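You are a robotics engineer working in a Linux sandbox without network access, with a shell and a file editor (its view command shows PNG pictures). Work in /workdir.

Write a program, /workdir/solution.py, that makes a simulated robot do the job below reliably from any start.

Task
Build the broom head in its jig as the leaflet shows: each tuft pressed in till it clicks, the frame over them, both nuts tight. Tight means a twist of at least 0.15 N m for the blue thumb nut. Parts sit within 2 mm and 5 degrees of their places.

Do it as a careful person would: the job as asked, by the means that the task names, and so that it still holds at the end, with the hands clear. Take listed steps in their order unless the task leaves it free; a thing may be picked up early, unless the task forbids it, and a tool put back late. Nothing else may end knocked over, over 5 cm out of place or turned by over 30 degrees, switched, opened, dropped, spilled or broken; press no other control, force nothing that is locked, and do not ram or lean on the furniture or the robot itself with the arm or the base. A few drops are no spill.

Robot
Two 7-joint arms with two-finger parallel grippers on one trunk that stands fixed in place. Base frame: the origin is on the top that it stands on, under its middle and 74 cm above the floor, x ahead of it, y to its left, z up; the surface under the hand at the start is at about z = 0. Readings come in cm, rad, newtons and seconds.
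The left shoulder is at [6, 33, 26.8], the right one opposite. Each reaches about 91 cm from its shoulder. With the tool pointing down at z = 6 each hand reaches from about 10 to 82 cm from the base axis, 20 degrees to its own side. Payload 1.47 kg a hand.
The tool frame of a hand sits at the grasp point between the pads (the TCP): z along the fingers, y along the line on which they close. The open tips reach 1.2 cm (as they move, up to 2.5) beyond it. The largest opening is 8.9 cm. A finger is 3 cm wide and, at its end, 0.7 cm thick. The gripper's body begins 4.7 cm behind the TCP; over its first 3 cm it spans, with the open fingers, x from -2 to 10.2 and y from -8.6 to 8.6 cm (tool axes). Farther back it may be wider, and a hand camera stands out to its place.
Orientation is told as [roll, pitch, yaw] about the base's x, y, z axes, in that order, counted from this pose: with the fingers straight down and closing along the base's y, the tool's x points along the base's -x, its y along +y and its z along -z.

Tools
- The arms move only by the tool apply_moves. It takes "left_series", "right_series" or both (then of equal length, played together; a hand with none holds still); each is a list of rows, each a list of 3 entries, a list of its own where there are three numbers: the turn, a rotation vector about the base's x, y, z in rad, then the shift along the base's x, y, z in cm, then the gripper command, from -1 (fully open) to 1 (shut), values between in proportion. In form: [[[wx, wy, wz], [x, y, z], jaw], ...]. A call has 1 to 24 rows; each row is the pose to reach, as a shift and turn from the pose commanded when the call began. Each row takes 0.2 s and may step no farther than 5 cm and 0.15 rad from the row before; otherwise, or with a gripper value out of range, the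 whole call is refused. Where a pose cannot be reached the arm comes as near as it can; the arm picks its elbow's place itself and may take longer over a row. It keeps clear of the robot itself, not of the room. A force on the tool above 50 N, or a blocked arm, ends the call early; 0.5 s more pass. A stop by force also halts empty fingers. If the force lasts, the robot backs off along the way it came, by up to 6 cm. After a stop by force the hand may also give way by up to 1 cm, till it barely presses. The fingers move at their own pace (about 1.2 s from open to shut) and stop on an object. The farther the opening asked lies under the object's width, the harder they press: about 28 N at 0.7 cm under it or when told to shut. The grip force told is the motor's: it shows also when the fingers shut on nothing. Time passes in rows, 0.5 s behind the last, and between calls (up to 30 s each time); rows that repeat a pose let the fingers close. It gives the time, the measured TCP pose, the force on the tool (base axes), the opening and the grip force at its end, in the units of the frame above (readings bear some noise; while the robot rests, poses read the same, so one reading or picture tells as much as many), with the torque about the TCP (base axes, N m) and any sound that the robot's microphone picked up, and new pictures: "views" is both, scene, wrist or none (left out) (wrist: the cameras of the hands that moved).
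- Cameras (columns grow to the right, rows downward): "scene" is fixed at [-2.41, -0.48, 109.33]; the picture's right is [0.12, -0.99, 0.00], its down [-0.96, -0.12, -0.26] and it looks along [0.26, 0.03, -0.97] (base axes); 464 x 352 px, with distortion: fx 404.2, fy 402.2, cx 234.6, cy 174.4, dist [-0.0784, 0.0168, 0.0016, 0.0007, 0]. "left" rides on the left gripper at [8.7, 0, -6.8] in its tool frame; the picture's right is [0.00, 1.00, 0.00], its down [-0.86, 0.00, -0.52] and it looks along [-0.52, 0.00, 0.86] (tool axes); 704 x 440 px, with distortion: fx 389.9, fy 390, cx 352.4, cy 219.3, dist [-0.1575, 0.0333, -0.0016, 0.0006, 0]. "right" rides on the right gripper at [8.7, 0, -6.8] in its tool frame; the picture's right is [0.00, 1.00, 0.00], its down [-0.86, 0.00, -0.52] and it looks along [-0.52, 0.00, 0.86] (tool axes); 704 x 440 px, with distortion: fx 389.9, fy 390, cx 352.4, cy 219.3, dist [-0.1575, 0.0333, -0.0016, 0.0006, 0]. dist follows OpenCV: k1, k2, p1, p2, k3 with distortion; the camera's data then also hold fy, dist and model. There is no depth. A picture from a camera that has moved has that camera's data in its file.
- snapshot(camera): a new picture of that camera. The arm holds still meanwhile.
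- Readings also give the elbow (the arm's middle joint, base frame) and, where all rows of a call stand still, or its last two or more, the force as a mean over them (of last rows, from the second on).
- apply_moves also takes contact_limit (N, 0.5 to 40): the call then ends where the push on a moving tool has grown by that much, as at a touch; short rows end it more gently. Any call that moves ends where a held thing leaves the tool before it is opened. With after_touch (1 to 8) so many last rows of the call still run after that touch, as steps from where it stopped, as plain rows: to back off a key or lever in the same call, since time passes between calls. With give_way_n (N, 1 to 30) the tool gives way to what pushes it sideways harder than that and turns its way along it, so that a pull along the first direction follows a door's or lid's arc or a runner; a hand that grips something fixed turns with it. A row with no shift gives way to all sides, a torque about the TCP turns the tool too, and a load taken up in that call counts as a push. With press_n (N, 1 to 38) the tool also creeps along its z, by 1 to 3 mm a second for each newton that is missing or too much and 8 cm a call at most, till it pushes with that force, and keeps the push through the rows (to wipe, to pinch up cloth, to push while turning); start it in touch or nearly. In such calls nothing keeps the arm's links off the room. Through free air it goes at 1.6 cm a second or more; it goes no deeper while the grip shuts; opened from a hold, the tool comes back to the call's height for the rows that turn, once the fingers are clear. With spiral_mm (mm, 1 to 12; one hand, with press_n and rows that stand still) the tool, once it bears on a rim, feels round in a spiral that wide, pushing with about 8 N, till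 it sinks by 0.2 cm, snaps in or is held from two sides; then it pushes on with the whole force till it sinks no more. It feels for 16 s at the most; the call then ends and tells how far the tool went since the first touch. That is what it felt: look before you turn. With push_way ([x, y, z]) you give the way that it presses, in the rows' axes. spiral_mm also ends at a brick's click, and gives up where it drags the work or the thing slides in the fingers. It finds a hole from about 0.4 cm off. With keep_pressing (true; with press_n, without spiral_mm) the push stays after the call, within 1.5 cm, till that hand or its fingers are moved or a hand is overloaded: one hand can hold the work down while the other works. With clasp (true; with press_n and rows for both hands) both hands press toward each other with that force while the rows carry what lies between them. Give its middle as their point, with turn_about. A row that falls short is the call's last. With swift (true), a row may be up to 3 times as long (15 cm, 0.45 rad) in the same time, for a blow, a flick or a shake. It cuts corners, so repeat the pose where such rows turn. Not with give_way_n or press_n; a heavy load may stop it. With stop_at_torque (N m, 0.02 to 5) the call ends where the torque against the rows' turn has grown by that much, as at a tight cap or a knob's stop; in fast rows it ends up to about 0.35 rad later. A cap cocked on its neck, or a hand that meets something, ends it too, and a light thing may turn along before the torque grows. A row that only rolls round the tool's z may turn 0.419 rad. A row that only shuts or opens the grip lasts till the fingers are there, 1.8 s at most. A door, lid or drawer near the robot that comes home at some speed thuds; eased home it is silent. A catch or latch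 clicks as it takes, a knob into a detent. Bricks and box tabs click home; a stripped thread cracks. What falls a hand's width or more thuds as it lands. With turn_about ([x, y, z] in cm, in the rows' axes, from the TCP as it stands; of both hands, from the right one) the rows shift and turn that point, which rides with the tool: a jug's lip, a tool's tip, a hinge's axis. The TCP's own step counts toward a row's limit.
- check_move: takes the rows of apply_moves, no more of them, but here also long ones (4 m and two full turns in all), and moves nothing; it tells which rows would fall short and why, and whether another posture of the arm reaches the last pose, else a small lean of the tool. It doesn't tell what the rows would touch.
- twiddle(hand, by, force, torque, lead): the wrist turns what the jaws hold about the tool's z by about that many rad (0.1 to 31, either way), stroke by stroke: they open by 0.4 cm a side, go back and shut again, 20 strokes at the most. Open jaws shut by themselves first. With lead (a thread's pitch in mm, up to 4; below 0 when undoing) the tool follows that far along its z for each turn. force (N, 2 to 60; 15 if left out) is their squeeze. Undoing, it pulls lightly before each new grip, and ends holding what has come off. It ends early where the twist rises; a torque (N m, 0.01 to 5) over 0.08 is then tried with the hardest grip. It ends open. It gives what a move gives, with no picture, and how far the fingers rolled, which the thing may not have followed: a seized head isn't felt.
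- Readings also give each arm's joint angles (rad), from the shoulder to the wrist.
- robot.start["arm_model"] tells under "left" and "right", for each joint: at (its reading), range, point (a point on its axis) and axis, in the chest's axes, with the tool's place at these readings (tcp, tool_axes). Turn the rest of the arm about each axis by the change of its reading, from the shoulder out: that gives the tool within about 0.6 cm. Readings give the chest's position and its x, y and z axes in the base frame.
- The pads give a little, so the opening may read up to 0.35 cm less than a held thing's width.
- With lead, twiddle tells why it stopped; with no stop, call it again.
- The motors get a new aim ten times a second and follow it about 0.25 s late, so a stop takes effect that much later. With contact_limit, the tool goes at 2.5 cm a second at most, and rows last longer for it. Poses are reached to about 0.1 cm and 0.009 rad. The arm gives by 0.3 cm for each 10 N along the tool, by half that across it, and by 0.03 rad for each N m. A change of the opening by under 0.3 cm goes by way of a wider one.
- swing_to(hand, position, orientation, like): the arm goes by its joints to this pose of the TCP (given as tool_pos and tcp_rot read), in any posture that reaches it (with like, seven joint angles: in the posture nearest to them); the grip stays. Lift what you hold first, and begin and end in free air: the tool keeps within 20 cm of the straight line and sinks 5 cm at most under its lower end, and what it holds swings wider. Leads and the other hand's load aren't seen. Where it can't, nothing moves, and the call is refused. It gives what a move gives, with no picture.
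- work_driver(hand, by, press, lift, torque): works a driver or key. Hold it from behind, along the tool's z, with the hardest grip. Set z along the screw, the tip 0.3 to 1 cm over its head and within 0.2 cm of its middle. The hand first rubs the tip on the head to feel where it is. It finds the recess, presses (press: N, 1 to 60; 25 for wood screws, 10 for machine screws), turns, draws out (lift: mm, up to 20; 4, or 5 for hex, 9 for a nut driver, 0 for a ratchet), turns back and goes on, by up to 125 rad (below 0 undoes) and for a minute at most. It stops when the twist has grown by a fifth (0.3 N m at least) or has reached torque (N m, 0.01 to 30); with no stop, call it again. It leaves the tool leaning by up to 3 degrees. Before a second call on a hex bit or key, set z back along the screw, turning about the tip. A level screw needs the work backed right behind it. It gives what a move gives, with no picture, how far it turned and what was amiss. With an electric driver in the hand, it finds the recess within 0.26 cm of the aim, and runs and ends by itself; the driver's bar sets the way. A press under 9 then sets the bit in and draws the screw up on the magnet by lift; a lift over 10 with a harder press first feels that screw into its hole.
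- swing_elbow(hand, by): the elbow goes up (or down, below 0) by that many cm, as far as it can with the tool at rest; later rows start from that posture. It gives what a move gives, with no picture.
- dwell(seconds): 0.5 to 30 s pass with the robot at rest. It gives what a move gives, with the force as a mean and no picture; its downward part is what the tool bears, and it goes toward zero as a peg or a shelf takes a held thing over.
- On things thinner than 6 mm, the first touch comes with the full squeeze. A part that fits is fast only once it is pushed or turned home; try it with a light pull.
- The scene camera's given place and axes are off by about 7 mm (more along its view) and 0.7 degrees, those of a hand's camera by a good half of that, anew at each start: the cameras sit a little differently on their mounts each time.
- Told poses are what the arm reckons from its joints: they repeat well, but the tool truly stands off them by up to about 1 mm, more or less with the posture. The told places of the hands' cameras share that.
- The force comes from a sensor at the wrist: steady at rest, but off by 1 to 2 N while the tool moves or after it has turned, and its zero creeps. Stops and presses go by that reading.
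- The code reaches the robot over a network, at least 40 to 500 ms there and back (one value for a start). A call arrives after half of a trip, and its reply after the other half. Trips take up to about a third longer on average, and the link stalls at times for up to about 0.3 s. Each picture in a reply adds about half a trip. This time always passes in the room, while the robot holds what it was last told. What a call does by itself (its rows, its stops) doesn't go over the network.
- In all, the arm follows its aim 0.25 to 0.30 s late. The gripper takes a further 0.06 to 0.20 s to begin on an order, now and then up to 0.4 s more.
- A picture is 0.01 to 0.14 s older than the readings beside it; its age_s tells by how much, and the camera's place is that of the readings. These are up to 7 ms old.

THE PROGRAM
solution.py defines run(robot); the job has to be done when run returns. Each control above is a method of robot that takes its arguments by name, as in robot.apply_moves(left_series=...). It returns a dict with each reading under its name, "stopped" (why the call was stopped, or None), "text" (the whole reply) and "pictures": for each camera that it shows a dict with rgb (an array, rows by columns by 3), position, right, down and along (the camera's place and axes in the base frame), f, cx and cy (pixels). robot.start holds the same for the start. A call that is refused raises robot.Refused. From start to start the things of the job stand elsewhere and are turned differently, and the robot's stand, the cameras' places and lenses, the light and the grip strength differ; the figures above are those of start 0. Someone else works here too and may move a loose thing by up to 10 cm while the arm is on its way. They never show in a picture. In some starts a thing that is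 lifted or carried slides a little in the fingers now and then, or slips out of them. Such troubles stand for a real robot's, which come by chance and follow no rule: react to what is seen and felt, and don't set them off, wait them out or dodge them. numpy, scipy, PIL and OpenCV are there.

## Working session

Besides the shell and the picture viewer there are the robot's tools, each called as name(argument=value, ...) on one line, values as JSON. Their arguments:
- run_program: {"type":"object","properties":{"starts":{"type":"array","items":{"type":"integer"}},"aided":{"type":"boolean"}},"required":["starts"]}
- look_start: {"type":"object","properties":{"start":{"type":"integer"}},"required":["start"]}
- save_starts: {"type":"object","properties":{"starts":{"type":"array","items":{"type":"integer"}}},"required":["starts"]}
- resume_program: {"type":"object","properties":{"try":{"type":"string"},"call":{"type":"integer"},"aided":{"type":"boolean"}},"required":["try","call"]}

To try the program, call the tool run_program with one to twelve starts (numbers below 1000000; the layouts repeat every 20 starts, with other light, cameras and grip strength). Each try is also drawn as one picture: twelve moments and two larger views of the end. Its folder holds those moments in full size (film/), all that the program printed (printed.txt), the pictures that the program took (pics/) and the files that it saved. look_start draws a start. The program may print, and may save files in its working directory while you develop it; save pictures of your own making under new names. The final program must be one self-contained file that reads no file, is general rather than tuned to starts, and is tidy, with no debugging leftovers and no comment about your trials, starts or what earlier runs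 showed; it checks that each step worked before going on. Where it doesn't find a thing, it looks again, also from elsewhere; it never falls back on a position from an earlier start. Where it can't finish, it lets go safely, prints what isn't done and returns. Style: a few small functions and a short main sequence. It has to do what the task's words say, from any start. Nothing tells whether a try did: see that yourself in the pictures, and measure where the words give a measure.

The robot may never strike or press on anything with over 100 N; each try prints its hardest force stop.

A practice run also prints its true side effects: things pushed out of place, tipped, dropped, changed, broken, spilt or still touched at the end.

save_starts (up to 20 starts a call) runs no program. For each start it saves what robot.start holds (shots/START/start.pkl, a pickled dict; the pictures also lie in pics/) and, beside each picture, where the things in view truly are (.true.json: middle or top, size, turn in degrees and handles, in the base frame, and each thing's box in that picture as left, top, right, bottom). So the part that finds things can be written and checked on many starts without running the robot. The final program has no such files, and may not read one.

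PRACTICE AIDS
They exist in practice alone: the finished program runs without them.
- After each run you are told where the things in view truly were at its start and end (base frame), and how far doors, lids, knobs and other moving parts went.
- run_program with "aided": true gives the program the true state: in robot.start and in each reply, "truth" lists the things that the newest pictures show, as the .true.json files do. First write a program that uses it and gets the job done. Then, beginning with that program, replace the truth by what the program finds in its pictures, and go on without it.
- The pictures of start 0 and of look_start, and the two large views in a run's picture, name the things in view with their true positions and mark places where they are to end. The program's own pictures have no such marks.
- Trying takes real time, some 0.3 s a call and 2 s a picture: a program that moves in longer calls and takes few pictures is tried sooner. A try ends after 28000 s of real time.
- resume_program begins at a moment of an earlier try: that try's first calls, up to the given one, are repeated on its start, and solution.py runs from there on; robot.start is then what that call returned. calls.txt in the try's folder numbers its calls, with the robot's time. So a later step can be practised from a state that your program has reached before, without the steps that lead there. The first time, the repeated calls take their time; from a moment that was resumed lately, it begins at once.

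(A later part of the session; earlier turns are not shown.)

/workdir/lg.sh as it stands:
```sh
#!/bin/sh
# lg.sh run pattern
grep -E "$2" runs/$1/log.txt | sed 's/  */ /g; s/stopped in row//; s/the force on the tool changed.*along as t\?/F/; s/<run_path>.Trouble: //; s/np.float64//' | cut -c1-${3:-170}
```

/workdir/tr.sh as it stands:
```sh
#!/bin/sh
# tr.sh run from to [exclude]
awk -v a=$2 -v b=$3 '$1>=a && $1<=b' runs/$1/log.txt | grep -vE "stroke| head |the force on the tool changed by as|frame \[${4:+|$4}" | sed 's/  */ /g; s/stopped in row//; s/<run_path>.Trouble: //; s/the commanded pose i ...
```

```bash
cd /workdir && cat src/p5*.py src/p6*.py src/p7*.py
```

```text
# ---------------------------------------------------------------- grasp planning

CLEARANCE = 0.12
SQUEEZE = 0.9
SLANTS = np.radians(np.linspace(-60, 60, 17))
# Where a part may sit on the pads: how far from their middle line and how far in from their tips.
PAD_SPOTS = list(product((0, 0.5, -0.5, 1, -1, 1.4, -1.4), (1.6, 1, 0.6, 0.3, 0, -0.3)))
# How far a part may be drawn from under the block, and how much it may pitch and yaw for each cm of that.
WAYS_OUT = list(product([sign * out for out in np.arange(1, 5.1, 0.5) for sign in (1, -1)],
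                        (0, 0.05, -0.05), (0, 0.1, -0.1, 0.2, -0.2)))


@dataclass
class Grasp:
    part: Thing
    hold: np.ndarray    # the tool's pose in the part's frame
    width: float
    effort: float
    room: float = 0.9   # how much wider the fingers open
    arm: Arm = None

    @property
    def opening(self):
        return self.width + self.room

    @property
    def shut(self):
        """The opening that squeezes the part, also once it has turned square to the pads."""
        return min(self.width, 4.6 if self.part.shape is FRAME else 2.45) - SQUEEZE

    @property
    def holds(self):
        return self.arm.opening == self.shut and self.shut + 0.45 < self.arm.width < self.width + 0.45

    @property
    def held(self):
        return Thing(self.part.shape, self.arm.pose @ inverse(self.hold))


def mounting_grasps(part):
    """Grasps from straight above. On a tuft the fingers sit off its middle, to stay clear of its neighbour."""
    if part.axis[2] < 0.8:
        return []
    if part.shape is NUT:
        return [Grasp(part, spin @ tool_at(0, 0, height, 0), 2.4, effort)
                for spin in spins(16, 2 * np.pi) for height, effort in ((1.75, 0), (2.6, 2))]
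    hold, width = (tool_at(0, 0, 2.0, QUARTER), 4.6) if part.shape is FRAME else (tool_at(-0.6, 0, 3.8, 0), 2.45)
    return [Grasp(part, spin @ hold, width, 0) for spin in spins(2, 2 * np.pi)]


def square_pinches(shape):
    """Where two pads can pinch a shape: the point between them, the line of closing, the width and the effort."""
    if shape is NUT:
        return [(0 * UP, spin[:3, 1], 2.4, 0) for spin in spins(12, 2 * np.pi)] + [(0 * UP, end, 2.0, 0) for end in (UP, -UP)]
    if shape is FRAME:
        ways = [(0, AHEAD, 4.6), (1.9, AHEAD, 0.9), (-1.9, AHEAD, 0.9), (1.9, UP, 1.2), (-1.9, UP, 1.2)]
        return [((x, y, 0), sign * normal, width, abs(y) / 3)
                for (x, normal, width), y, sign in product(ways, (0, 7, -7, 13, -13), (1, -1))]
    return [(height * UP, spin[:3, 1], width, (3.2 - height) / 2)
            for height in (3.2, 1.2, -0.6) for spin, width in zip(spins(4, 2 * np.pi), [2.45, 2.25] * 2)]


def awkward_pinches(shape):
    """Pinches on the very ends of a tuft, or askew to its faces. They will do to draw it out of a tight corner."""
    if shape in (NUT, FRAME):
        return []
    ways = [(4, turn(), 2.45), (-4, turn(), 1.6)]
    for height, sign in product((3.2, 1.2, -0.6), (1, -1)):
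        ways += [(height, turn(z=0.35 * sign), 3.1), (height, turn(x=0.45 * sign), 4.1)]
    return [(height * UP, (spin @ skew)[:3, 1], width, width)
            for height, skew, width in ways for spin in spins(4, 2 * np.pi)]


def slanting_grasps(parts, pinches):
    """The pinches with the hand at any slant, by the middle or by an edge of the pads."""
    for part in parts:
        for middle, normal, width, effort in pinches(part.shape):
            point, across = moved(part.pose, middle), part.pose[:3, :3] @ normal
            if abs(across[2]) > 0.75:
                continue
            level = tool_at(*point, np.arctan2(-across[0], across[1])) @ turn(x=-np.arcsin(across[2]))
            for slant, (aside, inset) in product(SLANTS, PAD_SPOTS):
                tool = level @ turn(y=slant) @ shift(aside, 0, inset - fingertip(width))
                risk = 2 * slant ** 2 + 6 * abs(across[2]) + 4 / 9 ** inset + 4 / 9 ** (1.6 - abs(aside))
                if clears_bench(tool, width) and part.distance(moved(tool, hand_points(width + Grasp.room))).min() > -0.1:
                    yield Grasp(part, inverse(part.pose) @ tool, width, effort + risk)


def clears_bench(tool, width):
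    return moved(tool, hand_points(width + Grasp.room))[:, 2].min() > CLEARANCE


def laid_down(grasp, attitudes):
    """The part's pose on the bench at the origin, in the first attitude that the grasp allows; or None."""
    for attitude in attitudes:
        pose = shift(*-attitude[:2, 3], -Thing(grasp.part.shape, attitude).bottom) @ attitude
        if (pose @ grasp.hold)[2, 2] < -0.45 and clears_bench(pose @ grasp.hold, grasp.width):
            return pose
    return None


def tipped(grasp, *angles):
    """The attitudes of the part when it is tipped from upright, to either side, about the line of closing."""
    return [turn(*sign * angle * grasp.hold[:3, 1]) for angle in angles for sign in (1, -1)]


def stood_up(grasp):
    """As laid_down, but upright. A nut or the frame falls onto its face if it is let go leaning that way."""
    if grasp.part.shape is FRAME and grasp.part.axis[2] < 0.7:
        return laid_down(grasp, [turn(y=1.15), turn(y=-1.15)])
    return laid_down(grasp, tipped(grasp, 0, 0.53) if grasp.part.shape is NUT else [turn()])


def laid_aside(grasp):
    """As laid_down, but as a small part lies now or, if that is upside down, on its side."""
    if grasp.part.shape is FRAME:
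        return None
    return laid_down(grasp, tipped(grasp, QUARTER, 1.83, 1.97) if grasp.part.axis[2] < -0.8 else [grasp.part.pose])


def crowding(bench, grasp, pose):
    """How near the open hand comes to other things with the part in this pose; infinite if it would touch one."""
    points = moved(pose @ grasp.hold, hand_points(grasp.opening))
    gaps = np.array([thing.distance(points).min() for thing in bench.things()
                     if thing is not grasp.part and thing.distance(points[::20]).min() < 6])
    return (0.4 / gaps).sum() if (gaps > CLEARANCE).all() else np.inf


def drawn_out(bench, grasp):
    """The nearest pose of the part from which neither it nor a finger would lift the loose block; or None."""
    part, corners = grasp.part, grasp.part.shape.corners
    points = np.vstack([corners, corners / 2, moved(grasp.hold, hand_points(grasp.opening))])

    def gap(shape, pose):
        return Thing(shape, bench.block.pose).distance(moved(pose, points)).min()

    if gap(UNDER_BLOCK, part.pose) > 0:
        return part.pose
    for out, pitch, yaw in WAYS_OUT:
        poses = [shift(x, 0, abs(x) / 4) @ turned(part.pose, [0, pitch * x, yaw * x]) for x in np.linspace(out, out / 3, 3)]
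        if gap(UNDER_BLOCK, poses[0]) > 0 and all(gap(JIG, pose) > -0.2 and crowding(bench, grasp, pose) < np.inf
                                                  for pose in poses):
            return poses[0]
    return None


def free_spots(bench, grasp):
    """Level places on the bench or on a board; first the roomy ones that are near and easy to reach."""
    x, y, _ = bench.block.place
    spots = lattice([18, y - 44, 0], [x + 16, y + 44, 0], 3)
    room = np.full(len(spots), 7.0)
    for thing in bench.things():
        if thing.shape is BOARD:
            inside = (thing.shape.corners.max(0) - abs(moved(inverse(thing.pose), spots)))[:, :2].min(1)
            spots[inside > 0, 2] = BOARD_TOP
            room = np.minimum(room, 1.5 * abs(inside))
        elif thing is not grasp.part and thing.shape is not BENCH_TOP:
            room = np.minimum(room, thing.distance(spots * [1, 1, 0] + UP))
    stretch = abs(np.linalg.norm((spots - grasp.arm.shoulder)[:, :2], axis=1) - 42)
    efforts = stretch / 6 + np.linalg.norm(spots - grasp.part.place, axis=1) / 30 - room
    return [spots[index] for index in np.argsort(efforts) if room[index] > 2.5]


def find_spot(bench, rest, grasps, next_arms):
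    """A pose like this one at the origin, but where there is room for the grasps and one of the next arms reaches."""
    if grasps[0].part.shape is FRAME:
        spots, ways = [moved(bench.block.pose, [-9.5, 0, FRAME_REST - 0.6])], 2
    else:
        spots, ways = free_spots(bench, grasps[0]), 12
    spots = (spot for spot in spots if any(bench.reaches(arm, tool_at(*spot + 3 * UP, np.pi)) for arm in next_arms))
    for spot in islice(spots, 0 if rest is None else 60):
        poses = [shift(*spot) @ spin @ rest for spin in spins(ways, 2 * np.pi)]
        efforts = [sum(crowding(bench, grasp, pose) for grasp in grasps) for pose in poses]
        for index in np.argsort(efforts):
            if efforts[index] < 5 and all(bench.reaches(grasps[0].arm, poses[index] @ grasp.hold) for grasp in grasps):
                return poses[index]
    return None


def ways_to_take(bench, grasp, arms):
    """The grasp with each arm and opening, and what it costs then. Those that have failed cost more or are left out."""
    tool = grasp.part.pose @ grasp.hold
    for room in (1.8, 0.9):
        effort = grasp.effort + 1.5 / room + crowding(bench, replace(grasp, room=room), grasp.part.pose)
        for arm in arms:
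            stretch = abs(np.linalg.norm(wrist(tool) - arm.shoulder) - 38) / 15
            failures = [1 + 3 * near(pose, tool, 2, 0.6) for pose in arm.failures
                        if np.linalg.norm(wrist(pose) - wrist(tool)) < 5]
            if effort < np.inf and len(failures) < 2:
                yield replace(grasp, arm=arm, room=room, effort=effort + stretch + sum(failures))


def workable(bench, grasps, arms):
    """The grasps that one of the arms can take, the easy ones first."""
    grasps.sort(key=lambda grasp: grasp.effort)
    for first in range(0, len(grasps), 300):
        options = [way for grasp in grasps[first:first + 300] for way in ways_to_take(bench, grasp, arms)]
        for grasp in sorted(options, key=lambda option: option.effort):
            if bench.reaches(grasp.arm, grasp.part.pose @ grasp.hold) and drawn_out(bench, grasp) is not None:
                yield grasp


def plan_grasp(bench, seat):
    """A grasp on a part for the seat, and where to set it down first if it can't be mounted from that grasp.

    Such a part is stood up in the clear or, failing that, laid where there is room to stand it up next.
    """
    parts = [part for part in bench.loose if part.shape is seat.shape]
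    parts = [part for part in parts if bench.is_at(part, seat, 9)] or parts
    fitters = [arm for arm in bench.arms if bench.reaches(arm, tool_at(*bench.on_block(seat).place + 2 * UP, np.pi))]
    straight = [grasp for part in parts for grasp in mounting_grasps(part)]
    for grasp in workable(bench, straight, fitters):
        return grasp, None

    square = [*straight, *slanting_grasps(parts, square_pinches)]
    righting = [grasp for grasp in square if stood_up(grasp) is not None]
    for grasp in islice(workable(bench, righting, bench.arms), 8):
        if (spot := find_spot(bench, stood_up(grasp), [grasp], fitters)) is not None:
            return grasp, spot
    for grasps, foresight in (square, 1), (chain(square, slanting_grasps(parts, awkward_pinches)), 0):
        for grasp in islice(workable(bench, [grasp for grasp in grasps if laid_aside(grasp) is not None], bench.arms), 8):
            sequels = [sequel for sequel in righting if sequel.part is grasp.part and laid_aside(sequel) is not None]
            if (spot := find_spot(bench, laid_aside(grasp), [grasp] + sequels[:foresight], bench.arms)) is not None:
                return grasp, spot
    for arm in bench.arms:
        arm.failures.clear()
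    raise Trouble("none is in sight and in reach")


# ---------------------------------------------------------------- handling

def take(bench, grasp):
    """Checks from close by that the part is still there, and grips it."""
    arm, part, tool = grasp.arm, grasp.part, grasp.part.pose @ grasp.hold
    bench.grasp = grasp
    arm.failures += [tool, tool]    # one is struck off once the hand has got there, the other once it holds
    arm.grip(grasp.opening)
    bench.bring(arm, tool @ shift(z=-6))
    arm.failures.pop()
    bench.loose.remove(part)
    view, seen = arm.look(), replace(part)
    fit = refine({seen: ON_THE_LEVEL / 4}, [view], reaches=(10, 6, 4))
    if view.shows(part.place, bench.things()) and (fit < 0.25 or not near(seen.pose, part.pose, 0.6, np.inf)):
        raise Trouble("it is no longer where it was")
    arm.slide(tool @ shift(z=-4))
    arm.slide(tool, step=0.4, contact_limit=6)
    arm.settle(tool)
    arm.grip(grasp.shut)
    if not grasp.holds:
        raise Trouble("the fingers missed it")
    arm.failures.pop()
    if (clear := drawn_out(bench, grasp)) is not part.pose:
        arm.slide(clear @ grasp.hold, step=0.3, contact_limit=6)


def slid(part, tool):
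    """The part as it is, and as it may have slid or turned between the pads."""
    slides = [shift(z=0.3 * steps) for steps in (0, 1, -1, 2, -2, 3, -3, 4, -4)]
    for steps in (1, -1, 2, -2):
        slides.append(tool @ shift(x=0.4 * steps) @ inverse(tool))
        if part.shape is not NUT:
            slides.append(tool @ turn(y=0.08 * steps) @ inverse(tool))
    return [Thing(part.shape, slide @ part.pose) for slide in slides]


def refit_hold(grasp, view, covers=()):
    """Sees how the part sits in the fingers by now."""
    if not grasp.holds:
        raise Trouble("it slipped out of the fingers")
    tool = grasp.arm.pose
    for _ in range(3):
        rivals = slid(grasp.held, tool)
        fits = [refine({rival: IN_THE_HAND}, [view], covers, (8, 5, 3, 2), pivot=tool) for rival in rivals]
        best = np.argmax(fits) if max(fits) > fits[0] + min(0.1, 0.3 * (1 - fits[0])) else 0
        if fits[best] > 0.25:
            grasp.hold = inverse(rivals[best].pose) @ tool
        if best == 0:
            return


def let_go(bench):
    """Opens the hand and draws it back."""
    grasp, bench.grasp = bench.grasp, None
    with suppress(Trouble):
        grasp.arm.grip(max(grasp.width, grasp.arm.width) + 0.9)
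        if grasp.arm.pose[2, 3] < TRAVEL_Z - 4:
            grasp.arm.slide(grasp.arm.pose @ shift(z=-4), step=1.0)


def set_down(bench, spot):
    grasp, arm = bench.grasp, bench.grasp.arm
    bench.bring(arm, shift(z=3) @ spot @ grasp.hold)
    refit_hold(grasp, arm.look())
    arm.settle(shift(z=2) @ spot @ grasp.hold)
    arm.touch_down(3.5, 3, step=0.15)
    bench.loose.append(grasp.held)
    let_go(bench)


def fetch(bench, seat):
    """Grips a part for the seat the right way, by way of other places where need be."""
    for _ in range(4):
        grasp, spot = plan_grasp(bench, seat)
        take(bench, grasp)
        if spot is None:
            return
        set_down(bench, spot)
        bench.survey(seat)
    raise Trouble("it cannot be stood up")


def places_to_leave(bench, grasp):
    """Where a held part can be put away: in the clear, if possible upright, or else where it came from."""
    for rest in stood_up(grasp), laid_down(grasp, [grasp.part.pose]):
        if grasp.part.shape is not FRAME and (spot := find_spot(bench, rest, [grasp], bench.arms)) is not None:
            yield spot
    yield grasp.part.pose


def back_off(bench, seat):
    """Ends a step that failed: leaves a part that has entered its seat there, and sets any other down."""
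    grasp = bench.grasp
    if grasp and grasp.holds and not bench.is_at(grasp.held, seat, INSIDE[seat.shape]):
        for spot in takewhile(lambda _: grasp.holds, places_to_leave(bench, grasp)):
            with suppress(Trouble):
                set_down(bench, spot)
        if grasp.holds:
            with suppress(Trouble):
                grasp.arm.touch_down(grasp.held.bottom + 0.5, 3, step=0.3)
    if bench.grasp:
        let_go(bench)


# ---------------------------------------------------------------- the job

# How far over its seat a part first meets the head, and how far at most once it is inside.
RIM = {YELLOW_TUFT: 0.9, BLACK_TUFT: 0.9, FRAME: 7.3, NUT: 1.5}
INSIDE = {YELLOW_TUFT: 0.5, BLACK_TUFT: 0.5, FRAME: 0.5, NUT: 1.1}
# Where to try for a hole, across and along the row, from where it shows.
PECKS = [(0, 0), (0, 0), (0, 0.14), (0, -0.14), (0.12, 0.07), (-0.12, -0.07), (0.12, -0.07), (-0.12, 0.07),
         (0, 0.28), (0, -0.28), (0, 0.42), (0, -0.42)]
PITCH = 0.125
NUT_HOLD = 1.8      # the TCP's height over a seated nut while it is turned
SNUG, FIRM, TIGHT = 0.1, 0.21, 0.28     # N m
WRIST_RANGE = np.array([-2.95, 2.95])


class Fitting:
    """A held part on its way into its seat. The hand's camera faces the open end of the row."""

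    def __init__(self, bench, seat):
        self.bench, self.seat, self.grasp, self.arm = bench, seat, bench.grasp, bench.grasp.arm
        self.side = np.sign(-heading(self.arm.pose) if self.inside or seat.shape is FRAME else seat.place[1])
        seat.pose = shift(*seat.place) @ turn(z=-self.side * QUARTER - heading(self.grasp.hold))

    @property
    def height(self):
        return self.grasp.held.place[2] - self.seat.place[2]

    @property
    def inside(self):
        return self.bench.is_at(self.grasp.held, self.seat, INSIDE[self.seat.shape])

    def tool(self, height, across=0.0, along=0.0):
        """The tool's pose with the part so high over its seat and so far aside."""
        return self.bench.block.pose @ shift(across, along, height) @ self.seat.pose @ self.grasp.hold

    def line_up(self):
        view = self.arm.look()
        hiders = [self.bench.on_block(seat) for seat in self.bench.mounted if self.seat.shape in (seat.shape, FRAME)]
        refit_hold(self.grasp, view, hiders)
        if self.seat.shape is not FRAME:
            self.bench.track_head([view], ACROSS_THE_ROW, [self.grasp.held])

    def feel_in(self, force, beside=0.0):
        """Carries the part over and lowers it with a light touch; where it sticks, lifts it and tries next to there."""
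        rim = RIM[self.seat.shape]
        self.bench.bring(self.arm, self.tool(rim + 2.5, 0, beside))
        for aside in PECKS:
            self.arm.settle(self.tool(rim + 2.5, 0, beside))
            self.line_up()
            self.arm.settle(self.tool(rim + 0.5, *aside))
            self.arm.touch_down(rim + 1, force)
            if self.inside or self.arm.heard_click:
                return
            if self.seat.shape not in (FRAME, NUT):     # a tuft sticks right at the rim
                self.grasp.hold = shift(z=self.height - rim) @ self.grasp.hold
            self.arm.slide(shift(z=rim + 1 - self.height) @ self.arm.pose, step=0.5)
        raise Trouble("it does not go in")

    def press(self):
        """Presses a tuft in till it clicks. It is lined up beside its socket, where its plug shows best."""
        for _ in range(3):
            if not self.inside:
                self.feel_in(7, beside=2 * self.side)
            for force in (10, 18):
                self.arm.touch_down(self.height + 1, force)
                if any(arm.heard_click for arm in self.bench.arms):
                    return
            self.arm.slide(shift(z=1.5) @ self.arm.pose, step=0.2, contact_limit=6)
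        raise Trouble("it does not click")

    def lower(self):
        """Lowers the frame over the tufts and the studs onto the block."""
        if not self.inside:
            self.feel_in(5)
        if self.height > 0.1:
            self.arm.touch_down(0.7, 8)

    def regrip(self, axis, yaw):
        self.arm.grip(self.grasp.width + 0.9)
        self.arm.play(self.arm.line(tool_at(*axis[:2], self.seat.place[2] + NUT_HOLD, yaw), angle=0.4), swift=True)
        self.arm.grip(self.grasp.shut)
        if not self.grasp.holds:
            raise Trouble("it came off the stud")

    def stroke(self, angle, snug):
        """Turns the nut by the angle, in small steps once it is snug. Returns the twist that it takes at the end."""
        arm = self.arm
        slack, end = arm.twist, shift(z=-0.08) @ turned(arm.pose, angle * UP)
        if snug or not arm.play(arm.line(end, angle=0.2), swift=True, stop_at_torque=SNUG):
            for _ in arm.line(end, angle=0.05):
                arm.play([turned(arm.pose, -0.05 * UP)])
                if arm.twist - slack > TIGHT:
                    break
        return arm.twist - slack

    def screw(self):
        """Runs a nut down in quarter turns, which keep the fingers clear of the tufts, and tightens it."""
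        if not self.inside:
            self.feel_in(4)
        arm, axis, height, twist = self.arm, self.grasp.held.place, max(self.height, 0), 0
        stops = heading(arm.pose) - arm.side * arm.joints[6] + WRIST_RANGE
        start, finish = np.clip(heading(self.bench.block.pose) + QUARTER * (np.array([0.5, -0.5]) - self.side), *stops)
        for _ in range(int((height / PITCH + 3) * 2 * np.pi / max(start - finish, 0.5))):
            self.regrip(axis, start)
            before, twist = twist, self.stroke(finish - start, snug=twist > SNUG)
            if twist > TIGHT or min(before, twist) > FIRM:
                return
        if height > 0.4:
            raise Trouble("it does not get tight")
        self.grasp.hold, self.grasp.part.pose = FLIP @ tool_at(0, 0, NUT_HOLD, 0), self.grasp.part.pose @ FLIP
        arm.slide(shift(z=3) @ arm.pose, step=0.2, contact_limit=4)
        raise Trouble("it slid down the stud and its thread does not take, so it has to be turned over")


def check_seated(bench, arm, seat):
    """Looks from all sides whether the part has gone all the way down."""
    views = bench.look_round(arm, LOOKOUTS[:4])
    if seat.shape is NUT:
        bench.track_head(views, ON_THE_LEVEL / 8)
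    part = bench.part_at(seat, views)
    if (part is None and seat.shape is FRAME) or (part and not bench.is_at(part, seat, 0.17)):
        raise Trouble("it is not all the way down")


def mount(bench, seat, drive_home):
    """Fetches a part and fits it. After a mishap, looks the bench over and tries again."""
    for arm in bench.arms:
        arm.heard_click = False
    for attempt in range(8):
        try:
            if attempt or not bench.mounted or seat.shape is FRAME:
                bench.survey(seat)
            fetch(bench, seat)
            fitting = Fitting(bench, seat)
            drive_home(fitting)
            let_go(bench)
            if seat.shape in (FRAME, NUT):
                check_seated(bench, fitting.arm, seat)
            bench.mounted.append(seat)
            return True
        except Trouble as trouble:
            print(f"Trouble with a {seat.shape.name}: {trouble}")
            back_off(bench, seat)
    return False


def leaflet_steps():
    """The seats, in the block's frame and in the leaflet's order, each with what drives its part home."""
    return ([(Thing(YELLOW_TUFT, shift(0, y, 11.2)), Fitting.press) for y in SOCKETS[[3, 4, 2, 5]]]
            + [(Thing(BLACK_TUFT, shift(0, y, 11.2)), Fitting.press) for y in SOCKETS[[1, 0, 6, 7]]]
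            + [(Thing(FRAME, shift(z=8.9)), Fitting.lower)]
            + [(Thing(NUT, shift(0, y, 10.5)), Fitting.screw) for y in STUDS])


def run(robot):
    bench, steps = Bench(robot), leaflet_steps()
    bench.clear_hands()
    while steps and mount(bench, *steps[0]):
        steps.pop(0)
    bench.clear_hands()
    print("Not fitted: " + ", ".join(seat.shape.name for seat, _ in steps) if steps else "The broom head is built.")
```

```bash
cd /workdir && for r in 020_start102 020_start108 020_start115 020_start110; do echo == $r; ./lg.sh $r "TROUBLE|MOUNT|DROP|drop" 200 | head -30; done
```

```text
== 020_start102
 6 9 MOUNT 0 yellow tuft [ 0. -1.3 11.2]
 134 199 MOUNT 1 yellow tuft [ 0. 1.3 11.2]
 269 369 TROUBLE v35 [0.7] it does not go in ['mount', 'press', 'feel_in']
 405 563 MOUNT 2 yellow tuft [ 0. -3.9 11.2]
 533 767 MOUNT 3 yellow tuft [ 0. 3.9 11.2]
 647 946 MOUNT 4 black tuft [ 0. -6.5 11.2]
 686 1007 MOUNT 5 black tuft [ 0. -9.1 11.2]
 713 1051 MOUNT 6 black tuft [ 0. 6.5 11.2]
 740 1094 MOUNT 7 black tuft [ 0. 9.1 11.2]
 882 1311 MOUNT 8 clamp frame [0. 0. 8.9]
 964 1434 TROUBLE v144 [0.88] the right hand did not get there. stopped (right hand): the held thing left the tool; the commanded pose is now the measured one ['mount', 'lower', 'feel_in', 'bring', 't
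1133 1714 FORCED DROP clamp frame [-2.98 -0.02 26.97]
1135 1717 TROUBLE v178 [0.87] forced drop: the held thing left the tool ['mount', 'lower', 'feel_in', 'bring', 'travel', '_sw']
1204 1805 TROUBLE v194 [0.84] none is in sight and in reach ['mount', 'fetch', 'plan_grasp']
1272 1918 TROUBLE v210 [0.81] none is in sight and in reach ['mount', 'fetch', 'plan_grasp']
1340 2030 TROUBLE v226 [0.77] none is in sight and in reach ['mount', 'fetch', 'plan_grasp']
1404 2139 TROUBLE v241 [0.82] none is in sight and in reach ['mount', 'fetch', 'plan_grasp']
1472 2251 TROUBLE v257 [0.84] none is in sight and in reach ['mount', 'fetch', 'plan_grasp']
1540 2364 TROUBLE v273 [0.86] none is in sight and in reach ['mount', 'fetch', 'plan_grasp']
== 020_start108
 6 10 MOUNT 0 yellow tuft [ 0. -1.3 11.2]
 104 163 MOUNT 1 yellow tuft [ 0. 1.3 11.2]
 141 218 MOUNT 2 yellow tuft [ 0. -3.9 11.2]
 289 449 MOUNT 3 yellow tuft [ 0. 3.9 11.2]
 419 671 MOUNT 4 black tuft [ 0. -6.5 11.2]
 552 844 TROUBLE v79 [0.7] it does not go in ['mount', 'press', 'feel_in']
 664 1026 MOUNT 5 black tuft [ 0. -9.1 11.2]
 691 1069 MOUNT 6 black tuft [ 0. 6.5 11.2]
 718 1112 MOUNT 7 black tuft [ 0. 9.1 11.2]
 834 1294 MOUNT 8 clamp frame [0. 0. 8.9]
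 918 1416 FORCED DROP clamp frame [-2.98 0.04 26.98]
 920 1418 TROUBLE v139 [0.92] forced drop: the held thing left the tool ['mount', 'lower', 'feel_in', 'bring', 'travel', '_sw']
== 020_start115
 6 10 MOUNT 0 yellow tuft [ 0. -1.3 11.2]
 106 174 MOUNT 1 yellow tuft [ 0. 1.3 11.2]
 133 216 MOUNT 2 yellow tuft [ 0. -3.9 11.2]
 160 257 MOUNT 3 yellow tuft [ 0. 3.9 11.2]
 278 455 MOUNT 4 black tuft [ 0. -6.5 11.2]
 327 529 MOUNT 5 black tuft [ 0. -9.1 11.2]
 354 574 MOUNT 6 black tuft [ 0. 6.5 11.2]
 381 614 MOUNT 7 black tuft [ 0. 9.1 11.2]
 507 802 MOUNT 8 clamp frame [0. 0. 8.9]
 585 915 FORCED DROP clamp frame [-4.07 -0.01 26.96]
 587 918 TROUBLE v89 [0.84] forced drop: the held thing left the tool ['mount', 'lower', 'feel_in', 'bring', 'travel', '_sw']
 663 1046 TROUBLE v106 [0.04] it is no longer where it was ['mount', 'fetch', 'take']
 731 1129 TROUBLE v122 [0.88] none is in sight and in reach ['mount', 'fetch', 'plan_grasp']
 799 1243 TROUBLE v138 [0.83] none is in sight and in reach ['mount', 'fetch', 'plan_grasp']
 863 1353 TROUBLE v153 [0.84] none is in sight and in reach ['mount', 'fetch', 'plan_grasp']
 931 1465 TROUBLE v169 [0.87] none is in sight and in reach ['mount', 'fetch', 'plan_grasp']
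 999 1578 TROUBLE v185 [0.81] none is in sight and in reach ['mount', 'fetch', 'plan_grasp']
1067 1692 TROUBLE v201 [0.82] none is in sight and in reach ['mount', 'fetch', 'plan_grasp']
== 020_start110
 6 9 MOUNT 0 yellow tuft [ 0. -1.3 11.2]
 104 155 MOUNT 1 yellow tuft [ 0. 1.3 11.2]
 131 200 MOUNT 2 yellow tuft [ 0. -3.9 11.2]
 158 241 MOUNT 3 yellow tuft [ 0. 3.9 11.2]
 185 282 MOUNT 4 black tuft [ 0. -6.5 11.2]
 224 344 MOUNT 5 black tuft [ 0. -9.1 11.2]
 271 410 MOUNT 6 black tuft [ 0. 6.5 11.2]
 298 454 MOUNT 7 black tuft [ 0. 9.1 11.2]
 422 643 MOUNT 8 clamp frame [0. 0. 8.9]
 504 759 FORCED DROP clamp frame [-0.4 -0. 27. ]
 506 762 TROUBLE v72 [0.85] forced drop: the held thing left the tool ['mount', 'lower', 'feel_in', 'bring', 'travel', '_sw']
 571 844 TROUBLE v87 [0.9] none is in sight and in reach ['mount', 'fetch', 'plan_grasp']
 639 954 TROUBLE v103 [0.88] none is in sight and in reach ['mount', 'fetch', 'plan_grasp']
 707 1064 TROUBLE v119 [0.9] none is in sight and in reach ['mount', 'fetch', 'plan_grasp']
 775 1175 TROUBLE v135 [0.86] none is in sight and in reach ['mount', 'fetch', 'plan_grasp']
 839 1284 TROUBLE v150 [0.91] none is in sight and in reach ['mount', 'fetch', 'plan_grasp']
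 907 1393 TROUBLE v166 [0.88] none is in sight and in reach ['mount', 'fetch', 'plan_grasp']
 975 1505 TROUBLE v182 [0.92] none is in sight and in reach ['mount', 'fetch', 'plan_grasp']
```

```bash
cd /workdir && ./tr.sh 020_start102 134 405 " \* " 150 | head -70
```

```text
 134 199 -> True err [0. 0.12 0. ] tilt 0/0 dyaw 0 tw [0.0, 0.0]
 134 199 MOUNT 1 yellow tuft [ 0. 1.3 11.2]
 134 199 take right yellow tuft [ 33.4 -32.02 5.2 ] tilt 0 tool 0 effort 1.6 room 1.8
 146 217 taken v23 [0.77] w 2.45 err [ 0.04 0.05 -0.02] tilt 0/0 dyaw 1
 154 226 hold v24 0.33 0.6 2 d [ 0.01 -0. -0.62] [-0. 0. -0.] err [-0.05 0.06 0.1 ] tilt 0/0 dyaw 0
 158 233 touch (1.9, 7) z 12.58>12.16 xy [ 0.05 -0. ] F [-0.3 -0.7 0.6] err [-0.03 0.08 0.06] tilt 0/0 dyaw 0
 164 239 hold v25 0.59 0.59 1 d [-0.02 0.01 -0.03] [-0. -0.1 0. ] err [-0.05 0.02 0.05] tilt 0/0 dyaw 0
 168 246 touch (1.9, 7) z 12.60>12.11 xy [0.09 0.03] F [-0.1 -0.4 0.2] err [-0.06 -0.03 0.01] tilt 0/0 dyaw 0
 174 251 hold v26 0.59 0.59 1 d [-0. -0.02 -0.01] [ 0. -0.1 0. ] err [-0.01 0.07 0.08] tilt 0/0 dyaw 0
 178 258 touch (1.9, 7) z 12.73>11.82 xy [0.03 0.03] F [0. 0.2 0.7] err [-0.07 -0.03 -0.48] tilt 1/0 dyaw -0
 184 264 hold v27 0.43 0.66 2 d [ 0.07 0.01 -0.31] [-0. 0.4 -0. ] err [-0.01 0.11 0.13] tilt 1/0 dyaw -0
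 188 271 touch (1.9, 7) z 12.65>12.24 xy [0.04 0.11] F [-0.2 0. 0.7] err [-0.03 0.05 0.14] tilt 0/0 dyaw 0
 194 277 hold v28 0.6 0.66 1 d [-0.05 0.01 -0.04] [-0. -0.2 0. ] err [ 0.03 0.01 -0.01] tilt 0/0 dyaw 0
 198 283 touch (1.9, 7) z 12.62>12.25 xy [-0.04 0.03] F [-0.7 -0.2 0.5] err [-0.04 0.08 0.05] tilt 1/0 dyaw -0
 204 288 hold v29 0.51 0.68 2 d [ 0.06 0.01 -0.28] [-0. 0.3 0. ] err [-0.02 0.04 0.15] tilt 1/0 dyaw 0
 208 295 touch (1.9, 7) z 12.62>12.15 xy [-0.02 -0.03] F [ 1.3 0. -0.6] err [-0.01 0.11 0.15] tilt 0/0 dyaw 0
 214 301 hold v30 0.63 0.63 1 d [-0.01 -0.02 -0.02] [ 0. -0. -0.] err [-0.05 0.05 0.11] tilt 0/0 dyaw -0
 218 307 touch (1.9, 7) z 12.59>12.25 xy [0.05 0.05] F [-0.1 -0.4 0.5] err [-0.03 0.04 0.15] tilt 0/0 dyaw -0
 224 313 hold v31 0.55 0.65 1 d [-0.07 0.03 -0.04] [-0. -0.3 0. ] err [-0.02 -0.04 0.06] tilt 1/0 dyaw -1
 228 319 touch (1.9, 7) z 12.65>12.12 xy [ 0.09 -0.07] F [ 0.6 -1.6 0.3] err [0.04 0.01 0.02] tilt 1/0 dyaw -0
 234 325 hold v32 0.59 0.65 1 d [-0. -0.01 -0.02] [0. 0. 0.] err [-0.01 0.02 -0.04] tilt 0/0 dyaw 0
 238 331 touch (1.9, 7) z 12.67>12.30 xy [0.05 0.04] F [-0.1 -0.2 0.9] err [-0. 0.04 -0. ] tilt 0/0 dyaw -0
 244 337 hold v33 0.51 0.68 2 d [ 0.07 -0.04 -0.29] [ 0. 0.4 -0. ] err [0. 0.11 0.17] tilt 0/0 dyaw -0
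 248 344 touch (1.9, 7) z 12.65>12.20 xy [0.01 0.06] F [-0.1 0.9 1. ] err [-0.06 0.02 0.1 ] tilt 1/0 dyaw -0
 254 350 hold v34 0.61 0.66 1 d [-0.05 0.02 -0.04] [-0. -0.2 0. ] err [-0.07 -0.02 0.08] tilt 1/0 dyaw 0
 258 356 touch (1.9, 7) z 12.58>12.36 xy [0.03 0.01] F [-0.3 -0.2 0.9] err [-0. 0.01 0.06] tilt 0/0 dyaw -0
 264 361 hold v35 0.37 0.66 2 d [ 0.01 0.03 -0.34] [-0. 0.1 -0. ] err [-0.04 0.05 0.12] tilt 0/0 dyaw -0
 268 368 touch (1.9, 7) z 12.59>12.43 xy [0.04 0.02] F [-0.1 -0.2 1.3] err [-0.04 -0.01 0.13] tilt 0/0 dyaw -0
 269 369 TROUBLE v35 [0.7] it does not go in ['mount', 'press', 'feel_in']
 269 369 set_down [ 43.92 -48.88 4.3 ]
 274 376 hold v36 0.13 0.57 2 d [ 0.01 -0.02 -0.89] [ 0. 0.2 -0. ] err [ 0.06 -0.07 0.29] tilt 1/0 dyaw -0
 278 384 touch (3.5, 3) z 6.37>4.57 xy [-0.04 -0.01] F [0.2 0.1 0.4] err [ 0.02 -0.01 0.27] tilt 0/0 dyaw 0
 349 473 SURVEY v37-52 block [39.45 -4.94] loose 10 mounted 1
 349 473 take right yellow tuft [ 43.93 -48.84 4.3 ] tilt 0 tool 0 effort 1.0 room 1.8
 360 502 taken v53 [0.83] w 2.45 err [ 0.05 0.07 -0.08] tilt 0/0 dyaw 1
 368 512 hold v54 0.56 0.59 1 d [-0.06 -0.04 -0.04] [ 0. -0.2 0. ] err [-0.01 -0. -0.05] tilt 0/0 dyaw 0
 372 519 touch (1.9, 7) z 12.56>12.14 xy [ 0.01 -0.04] F [-0.2 -0.5 0.2] err [-0.03 -0.04 -0.06] tilt 1/0 dyaw 0
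 378 524 hold v55 0.58 0.6 1 d [-0.01 -0.03 -0.02] [ 0. -0. -0.] err [-0.08 -0.04 -0.11] tilt 1/0 dyaw 0
 382 532 touch (1.9, 7) z 12.68>12.04 xy [ 0.04 -0.02] F [-0.4 -0.4 0.3] err [-0.04 -0.07 -0.06] tilt 1/0 dyaw 0
 388 537 hold v56 0.6 0.6 1 d [ 0.02 -0.02 -0.01] [ 0. 0.1 -0. ] err [-0.04 0.02 0.03] tilt 0/1 dyaw -0
 392 544 touch (1.9, 7) z 12.52>12.20 xy [ 0.08 -0.06] F [ 0. -0.7 0.4] err [-0.05 -0.01 0. ] tilt 0/0 dyaw -0
 398 549 hold v57 0.6 0.6 1 d [-0.02 0.02 -0.04] [-0. -0. -0.] err [-0.02 -0.08 -0.04] tilt 1/0 dyaw 0
 402 558 touch (1.9, 7) z 12.62>11.16 xy [0.01 0.03] F [ 0.2 -0.1 0.8] err [-0.03 -0.06 -0.04] tilt 0/0 dyaw -0
 403 560 touch (np.float64(0.9579842264465164), 10) z 11.16>11.17 xy [0.03 0.01] F [-0.2 -0.1 0.9] err [-0.1 -0.05 -0.03] tilt 0/0 dyaw -0
 405 563 -> True err [0.01 0.06 0. ] tilt 0/0 dyaw -0 tw [0.01, 0.0]
 405 563 MOUNT 2 yellow tuft [ 0. -3.9 11.2]
 405 563 take right yellow tuft [ 28.47 -41.62 5.2 ] tilt 0 tool 23 effort 1.7 room 1.8
```

```bash
cd /workdir && ./tr.sh 020_start108 419 664 " \* " 150 | head -60
```

```text
 419 671 -> True err [ 0.02 -0.04 0. ] tilt 0/0 dyaw -0 tw [-0.01, 0.03]
 419 671 MOUNT 4 black tuft [ 0. -6.5 11.2]
 419 671 take left black tuft [35.78 36.42 5.2 ] tilt 0 tool 0 effort 1.5 room 1.8
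 431 691 taken v67 [0.82] w 2.47 err [ 0.05 0.05 -0. ] tilt 0/0 dyaw 1
 439 702 hold v68 0.56 0.56 1 d [-0.03 0.07 0.03] [-0. -0.3 -0. ] err [-0.06 0.08 -0.05] tilt 1/1 dyaw 1
 443 708 touch (1.9, 7) z 12.58>12.07 xy [0.07 0.05] F [ 0. -0.1 0.9] err [-0.03 0.01 -0.03] tilt 1/0 dyaw 1
 449 714 hold v69 0.61 0.61 1 d [-0.04 0.04 -0.02] [-0. -0.1 0. ] err [-0.13 0.12 0.05] tilt 0/0 dyaw 0
 453 720 touch (1.9, 7) z 12.62>12.18 xy [ 0.03 -0.04] F [0. 0.7 0.7] err [-0.06 0.04 0.08] tilt 0/0 dyaw 0
 459 726 hold v70 0.63 0.63 1 d [-0.05 -0.02 -0.02] [-0. -0.2 0. ] err [-0.05 0.15 -0.07] tilt 1/0 dyaw -0
 463 733 touch (1.9, 7) z 12.51>12.01 xy [-0.02 0.05] F [-0.6 0.6 0.8] err [-0.05 0.18 -0.09] tilt 1/0 dyaw -0
 469 739 hold v71 0.56 0.56 1 d [ 0.06 -0.02 0.03] [-0. 0.2 0. ] err [-0.04 0.02 0.01] tilt 0/0 dyaw -0
 473 745 touch (1.9, 7) z 12.57>12.25 xy [0.07 0.1 ] F [-0.2 0.6 -0.1] err [0.01 0.03 0.05] tilt 1/0 dyaw -0
 479 751 hold v72 0.59 0.64 1 d [-0.05 0.07 -0.01] [-0. -0.3 0. ] err [-0.1 0.09 -0.16] tilt 0/0 dyaw -0
 483 758 touch (1.9, 7) z 12.59>11.89 xy [-0.01 -0.03] F [-0.3 0.4 0.1] err [-0.11 0.15 -0.11] tilt 1/0 dyaw -0
 488 762 hold v73 0.52 0.57 1 d [ 0.03 -0.02 0.04] [-0. 0.1 0. ] err [-0.14 0.05 0.05] tilt 0/0 dyaw -0
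 492 769 touch (1.9, 7) z 12.57>12.19 xy [ 0.1 -0.01] F [-0.1 0.5 0.8] err [-0.03 0.03 0.09] tilt 0/0 dyaw -0
 498 774 hold v74 0.62 0.66 1 d [-0.03 -0. 0.01] [-0. -0. -0.] err [-0.05 0.1 -0.05] tilt 1/0 dyaw -0
 502 781 touch (1.9, 7) z 12.53>12.12 xy [-0.07 0.07] F [-0.2 1.1 0.6] err [-0.14 0.13 -0.08] tilt 0/0 dyaw -0
 508 787 hold v75 0.68 0.68 1 d [-0.04 -0.01 -0.01] [-0. -0.1 -0. ] err [-0.06 0.15 -0.09] tilt 0/0 dyaw -0
 512 793 touch (1.9, 7) z 12.60>12.03 xy [ 0.1 -0.05] F [-0.3 0.6 0.7] err [-0.1 0.11 -0.07] tilt 1/1 dyaw -0
 518 799 hold v76 0.65 0.65 1 d [0.03 0.04 0.04] [-0. 0.2 0. ] err [-0.11 0.13 -0.1 ] tilt 1/0 dyaw -0
 522 806 touch (1.9, 7) z 12.66>12.10 xy [ 0.05 -0.12] F [-0.3 -0.5 1. ] err [-0.09 0.1 -0. ] tilt 1/0 dyaw 0
 528 812 hold v77 0.53 0.55 1 d [-0.01 -0. 0.01] [-0. -0. -0.] err [-0.13 0.07 -0.05] tilt 1/0 dyaw -1
 532 818 touch (1.9, 7) z 12.61>12.26 xy [ 0.06 -0.06] F [-0.3 0.2 0.8] err [-0.12 0.12 -0.04] tilt 1/0 dyaw 0
 538 824 hold v78 0.43 0.52 1 d [-0.03 0. -0.01] [-0. -0.2 0. ] err [-0.11 0.12 -0.21] tilt 1/0 dyaw -1
 542 831 touch (1.9, 7) z 12.53>11.92 xy [ 0.02 -0.09] F [0.1 0.1 0.8] err [-0.14 0.19 -0.18] tilt 0/0 dyaw -0
 547 835 hold v79 0.46 0.46 1 d [ 0.03 -0.03 0.02] [ 0. 0.1 -0. ] err [-0.13 0.13 -0.01] tilt 1/0 dyaw 0
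 551 842 touch (1.9, 7) z 12.57>12.24 xy [ 0.03 -0.05] F [-0.4 0. 0.6] err [-0.06 0.17 -0.06] tilt 1/0 dyaw -0
 552 844 TROUBLE v79 [0.7] it does not go in ['mount', 'press', 'feel_in']
 552 844 set_down [52.54 34.3 4.3 ]
 557 852 hold v80 0.53 0.61 1 d [-0.02 -0.04 -0. ] [-0. -0.1 -0. ] err [ 0.17 0.06 -0.25] tilt 1/0 dyaw -0
 561 860 touch (3.5, 3) z 6.23>4.12 xy [0.06 0.08] F [ 0.1 -0.2 0.4] err [ 0.11 0.08 -0.18] tilt 0/0 dyaw 0
 626 939 SURVEY v81-95 block [39.41 5.04] loose 7 mounted 4
 626 939 take left black tuft [52.45 34.14 4.3 ] tilt 0 tool 0 effort 1.5 room 1.8
 639 991 taken v96 [0.44] w 2.47 err [ 0.06 -0.03 0.05] tilt 1/0 dyaw -1
 647 1000 hold v97 0.53 0.55 1 d [-0.01 -0.01 0.02] [ 0. -0.1 0. ] err [-0.06 0.03 -0.01] tilt 1/0 dyaw -1
 651 1007 touch (1.9, 7) z 12.59>12.05 xy [0.04 0. ] F [-0.4 -0.1 -0.3] err [-0.06 0.01 0.05] tilt 1/0 dyaw -0
 657 1013 hold v98 0.56 0.59 1 d [0.02 0. 0.03] [0. 0. 0.] err [-0.07 0.07 0.1 ] tilt 1/0 dyaw -0
 661 1021 touch (1.9, 7) z 12.61>11.26 xy [0.04 0. ] F [ 0. -0.1 1.1] err [-0.01 -0.04 0.06] tilt 0/0 dyaw -0
 662 1024 touch (np.float64(1.0572529239384938), 10) z 11.26>11.24 xy [ 0.04 -0.01] F [-0.3 -0.2 0.7] err [-0.07 -0.05 0.04] tilt 0/0 dyaw 0
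 664 1026 -> True err [-0.08 0.04 0. ] tilt 0/0 dyaw -0 tw [0.0, 0.02]
 664 1026 MOUNT 5 black tuft [ 0. -9.1 11.2]
 664 1026 take left black tuft [29.47 42.14 5.2 ] tilt 0 tool 0 effort 1.6 room 1.8
```

```bash
cd /workdir && for p in 015 016 020; do for d in runs/${p}_*; do n=$(grep -c "touch (1.9, 7)" $d/log.txt 2>/dev/null); echo -n "$(basename $d | sed 's/.*start//'):$n "; done; echo; done; grep -h "TROUBLE" runs/01[56]_*/log.txt runs/020_*/log.txt | sed 's/.*Trouble: //; s/\[.*//' | cut -c1-90 | sort | uniq -c | sort -rn | head -20
```

```text
60:10 62:13 63:11 64:14 66:12 68:10 69:11 70:16 71:9 72:10 73:27 78:13 
80:0 81:19 82:0 85:12 87:11 92:0 93:0 94:9 95:5 96:12 97:17 99:10 
101:15 102:31 106:20 107:18 108:26 110:12 111:9 112:11 115:11 116:9 118:19 119:9 
     36 none is in sight and in reach 
     12 forced drop: the held thing left the tool 
      6 the right hand did not get there. stopped (right hand): the held thing left the tool; the 
      6 the broom head is not where it was 
      6 it slid down the stud and its thread does not take, so it has to be turned over 
      4 the fingers missed it 
      4 it is no longer where it was 
      3 the left hand did not get there. stopped (left hand): the held thing left the tool; the co
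      2 the left hand was stopped in row 6 (left hand): the held thing left the tool; the commande
      2 the left arm refused a move: it found no way there; nothing moved 
      2 it does not go in 
      1 the right hand was stopped in row 8 (right hand): the force on the tool passed its limit a
      1 the right hand was stopped in row 7 (right hand): the held thing left the tool; the comman
      1 the right hand was stopped in row 3 (right hand): the held thing left the tool; the comman
      1 the left hand was stopped in row 9 (left hand): the force on the tool changed by as much a
      1 the left hand was stopped in row 7 (left hand): the force on the tool changed by as much a
      1 the left hand was stopped in row 6 (left hand): the force on the tool passed its limit at 
      1 the left hand was stopped in row 5 (left hand): the force on the tool changed by as much a
      1 the left hand was stopped in row 1 (left hand): the held thing left the tool; the commande
      1 the left hand did not get there. 
```

```bash
cd /workdir && grep -H "left the tool\|slipped out" runs/01[3456]_*/log.txt runs/020_*/log.txt | grep TROUBLE | grep -v forced | sed 's/log.txt.*\[.mount.,//' | cut -c1-120 | head -50
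```

```text
runs/014_start54/ 'fetch', 'set_down', 'bring', 'travel']
runs/014_start54/ 'press', 'bring', 'travel']
runs/014_start57/ 'screw', 'offer', 'bring', 'travel']
runs/014_start57/ 'screw', 'offer', 'bring', 'travel']
runs/015_start60/ 'press', 'feel_in', 'bring', 'travel']
runs/015_start63/ 'fetch', 'set_down', 'bring', 'travel', 'slide']
runs/015_start64/ 'press', 'feel_in', 'bring', 'travel']
runs/015_start69/ 'fetch', 'set_down', 'refit_hold']
runs/015_start72/ 'screw', 'feel_in', 'bring', 'travel']
runs/015_start72/ 'fetch', 'set_down', 'bring', 'travel', 'slide']
runs/015_start73/ 'press', 'feel_in', 'bring', 'travel']
runs/015_start73/ 'fetch', 'set_down', 'bring', 'travel', 'slide']
runs/016_start95/ 'press', 'feel_in', 'bring', 'travel']
runs/016_start97/ 'fetch', 'set_down', 'bring', 'travel', 'slide']
runs/016_start97/ 'screw', 'feel_in', 'bring', 'travel']
runs/020_start102/ 'lower', 'feel_in', 'bring', 'travel']
runs/020_start107/ 'press', 'feel_in', 'bring', 'travel']
runs/020_start107/ 'fetch', 'take', 'settle', 'slide']
runs/020_start107/ 'fetch', 'set_down', 'bring', 'travel']
```

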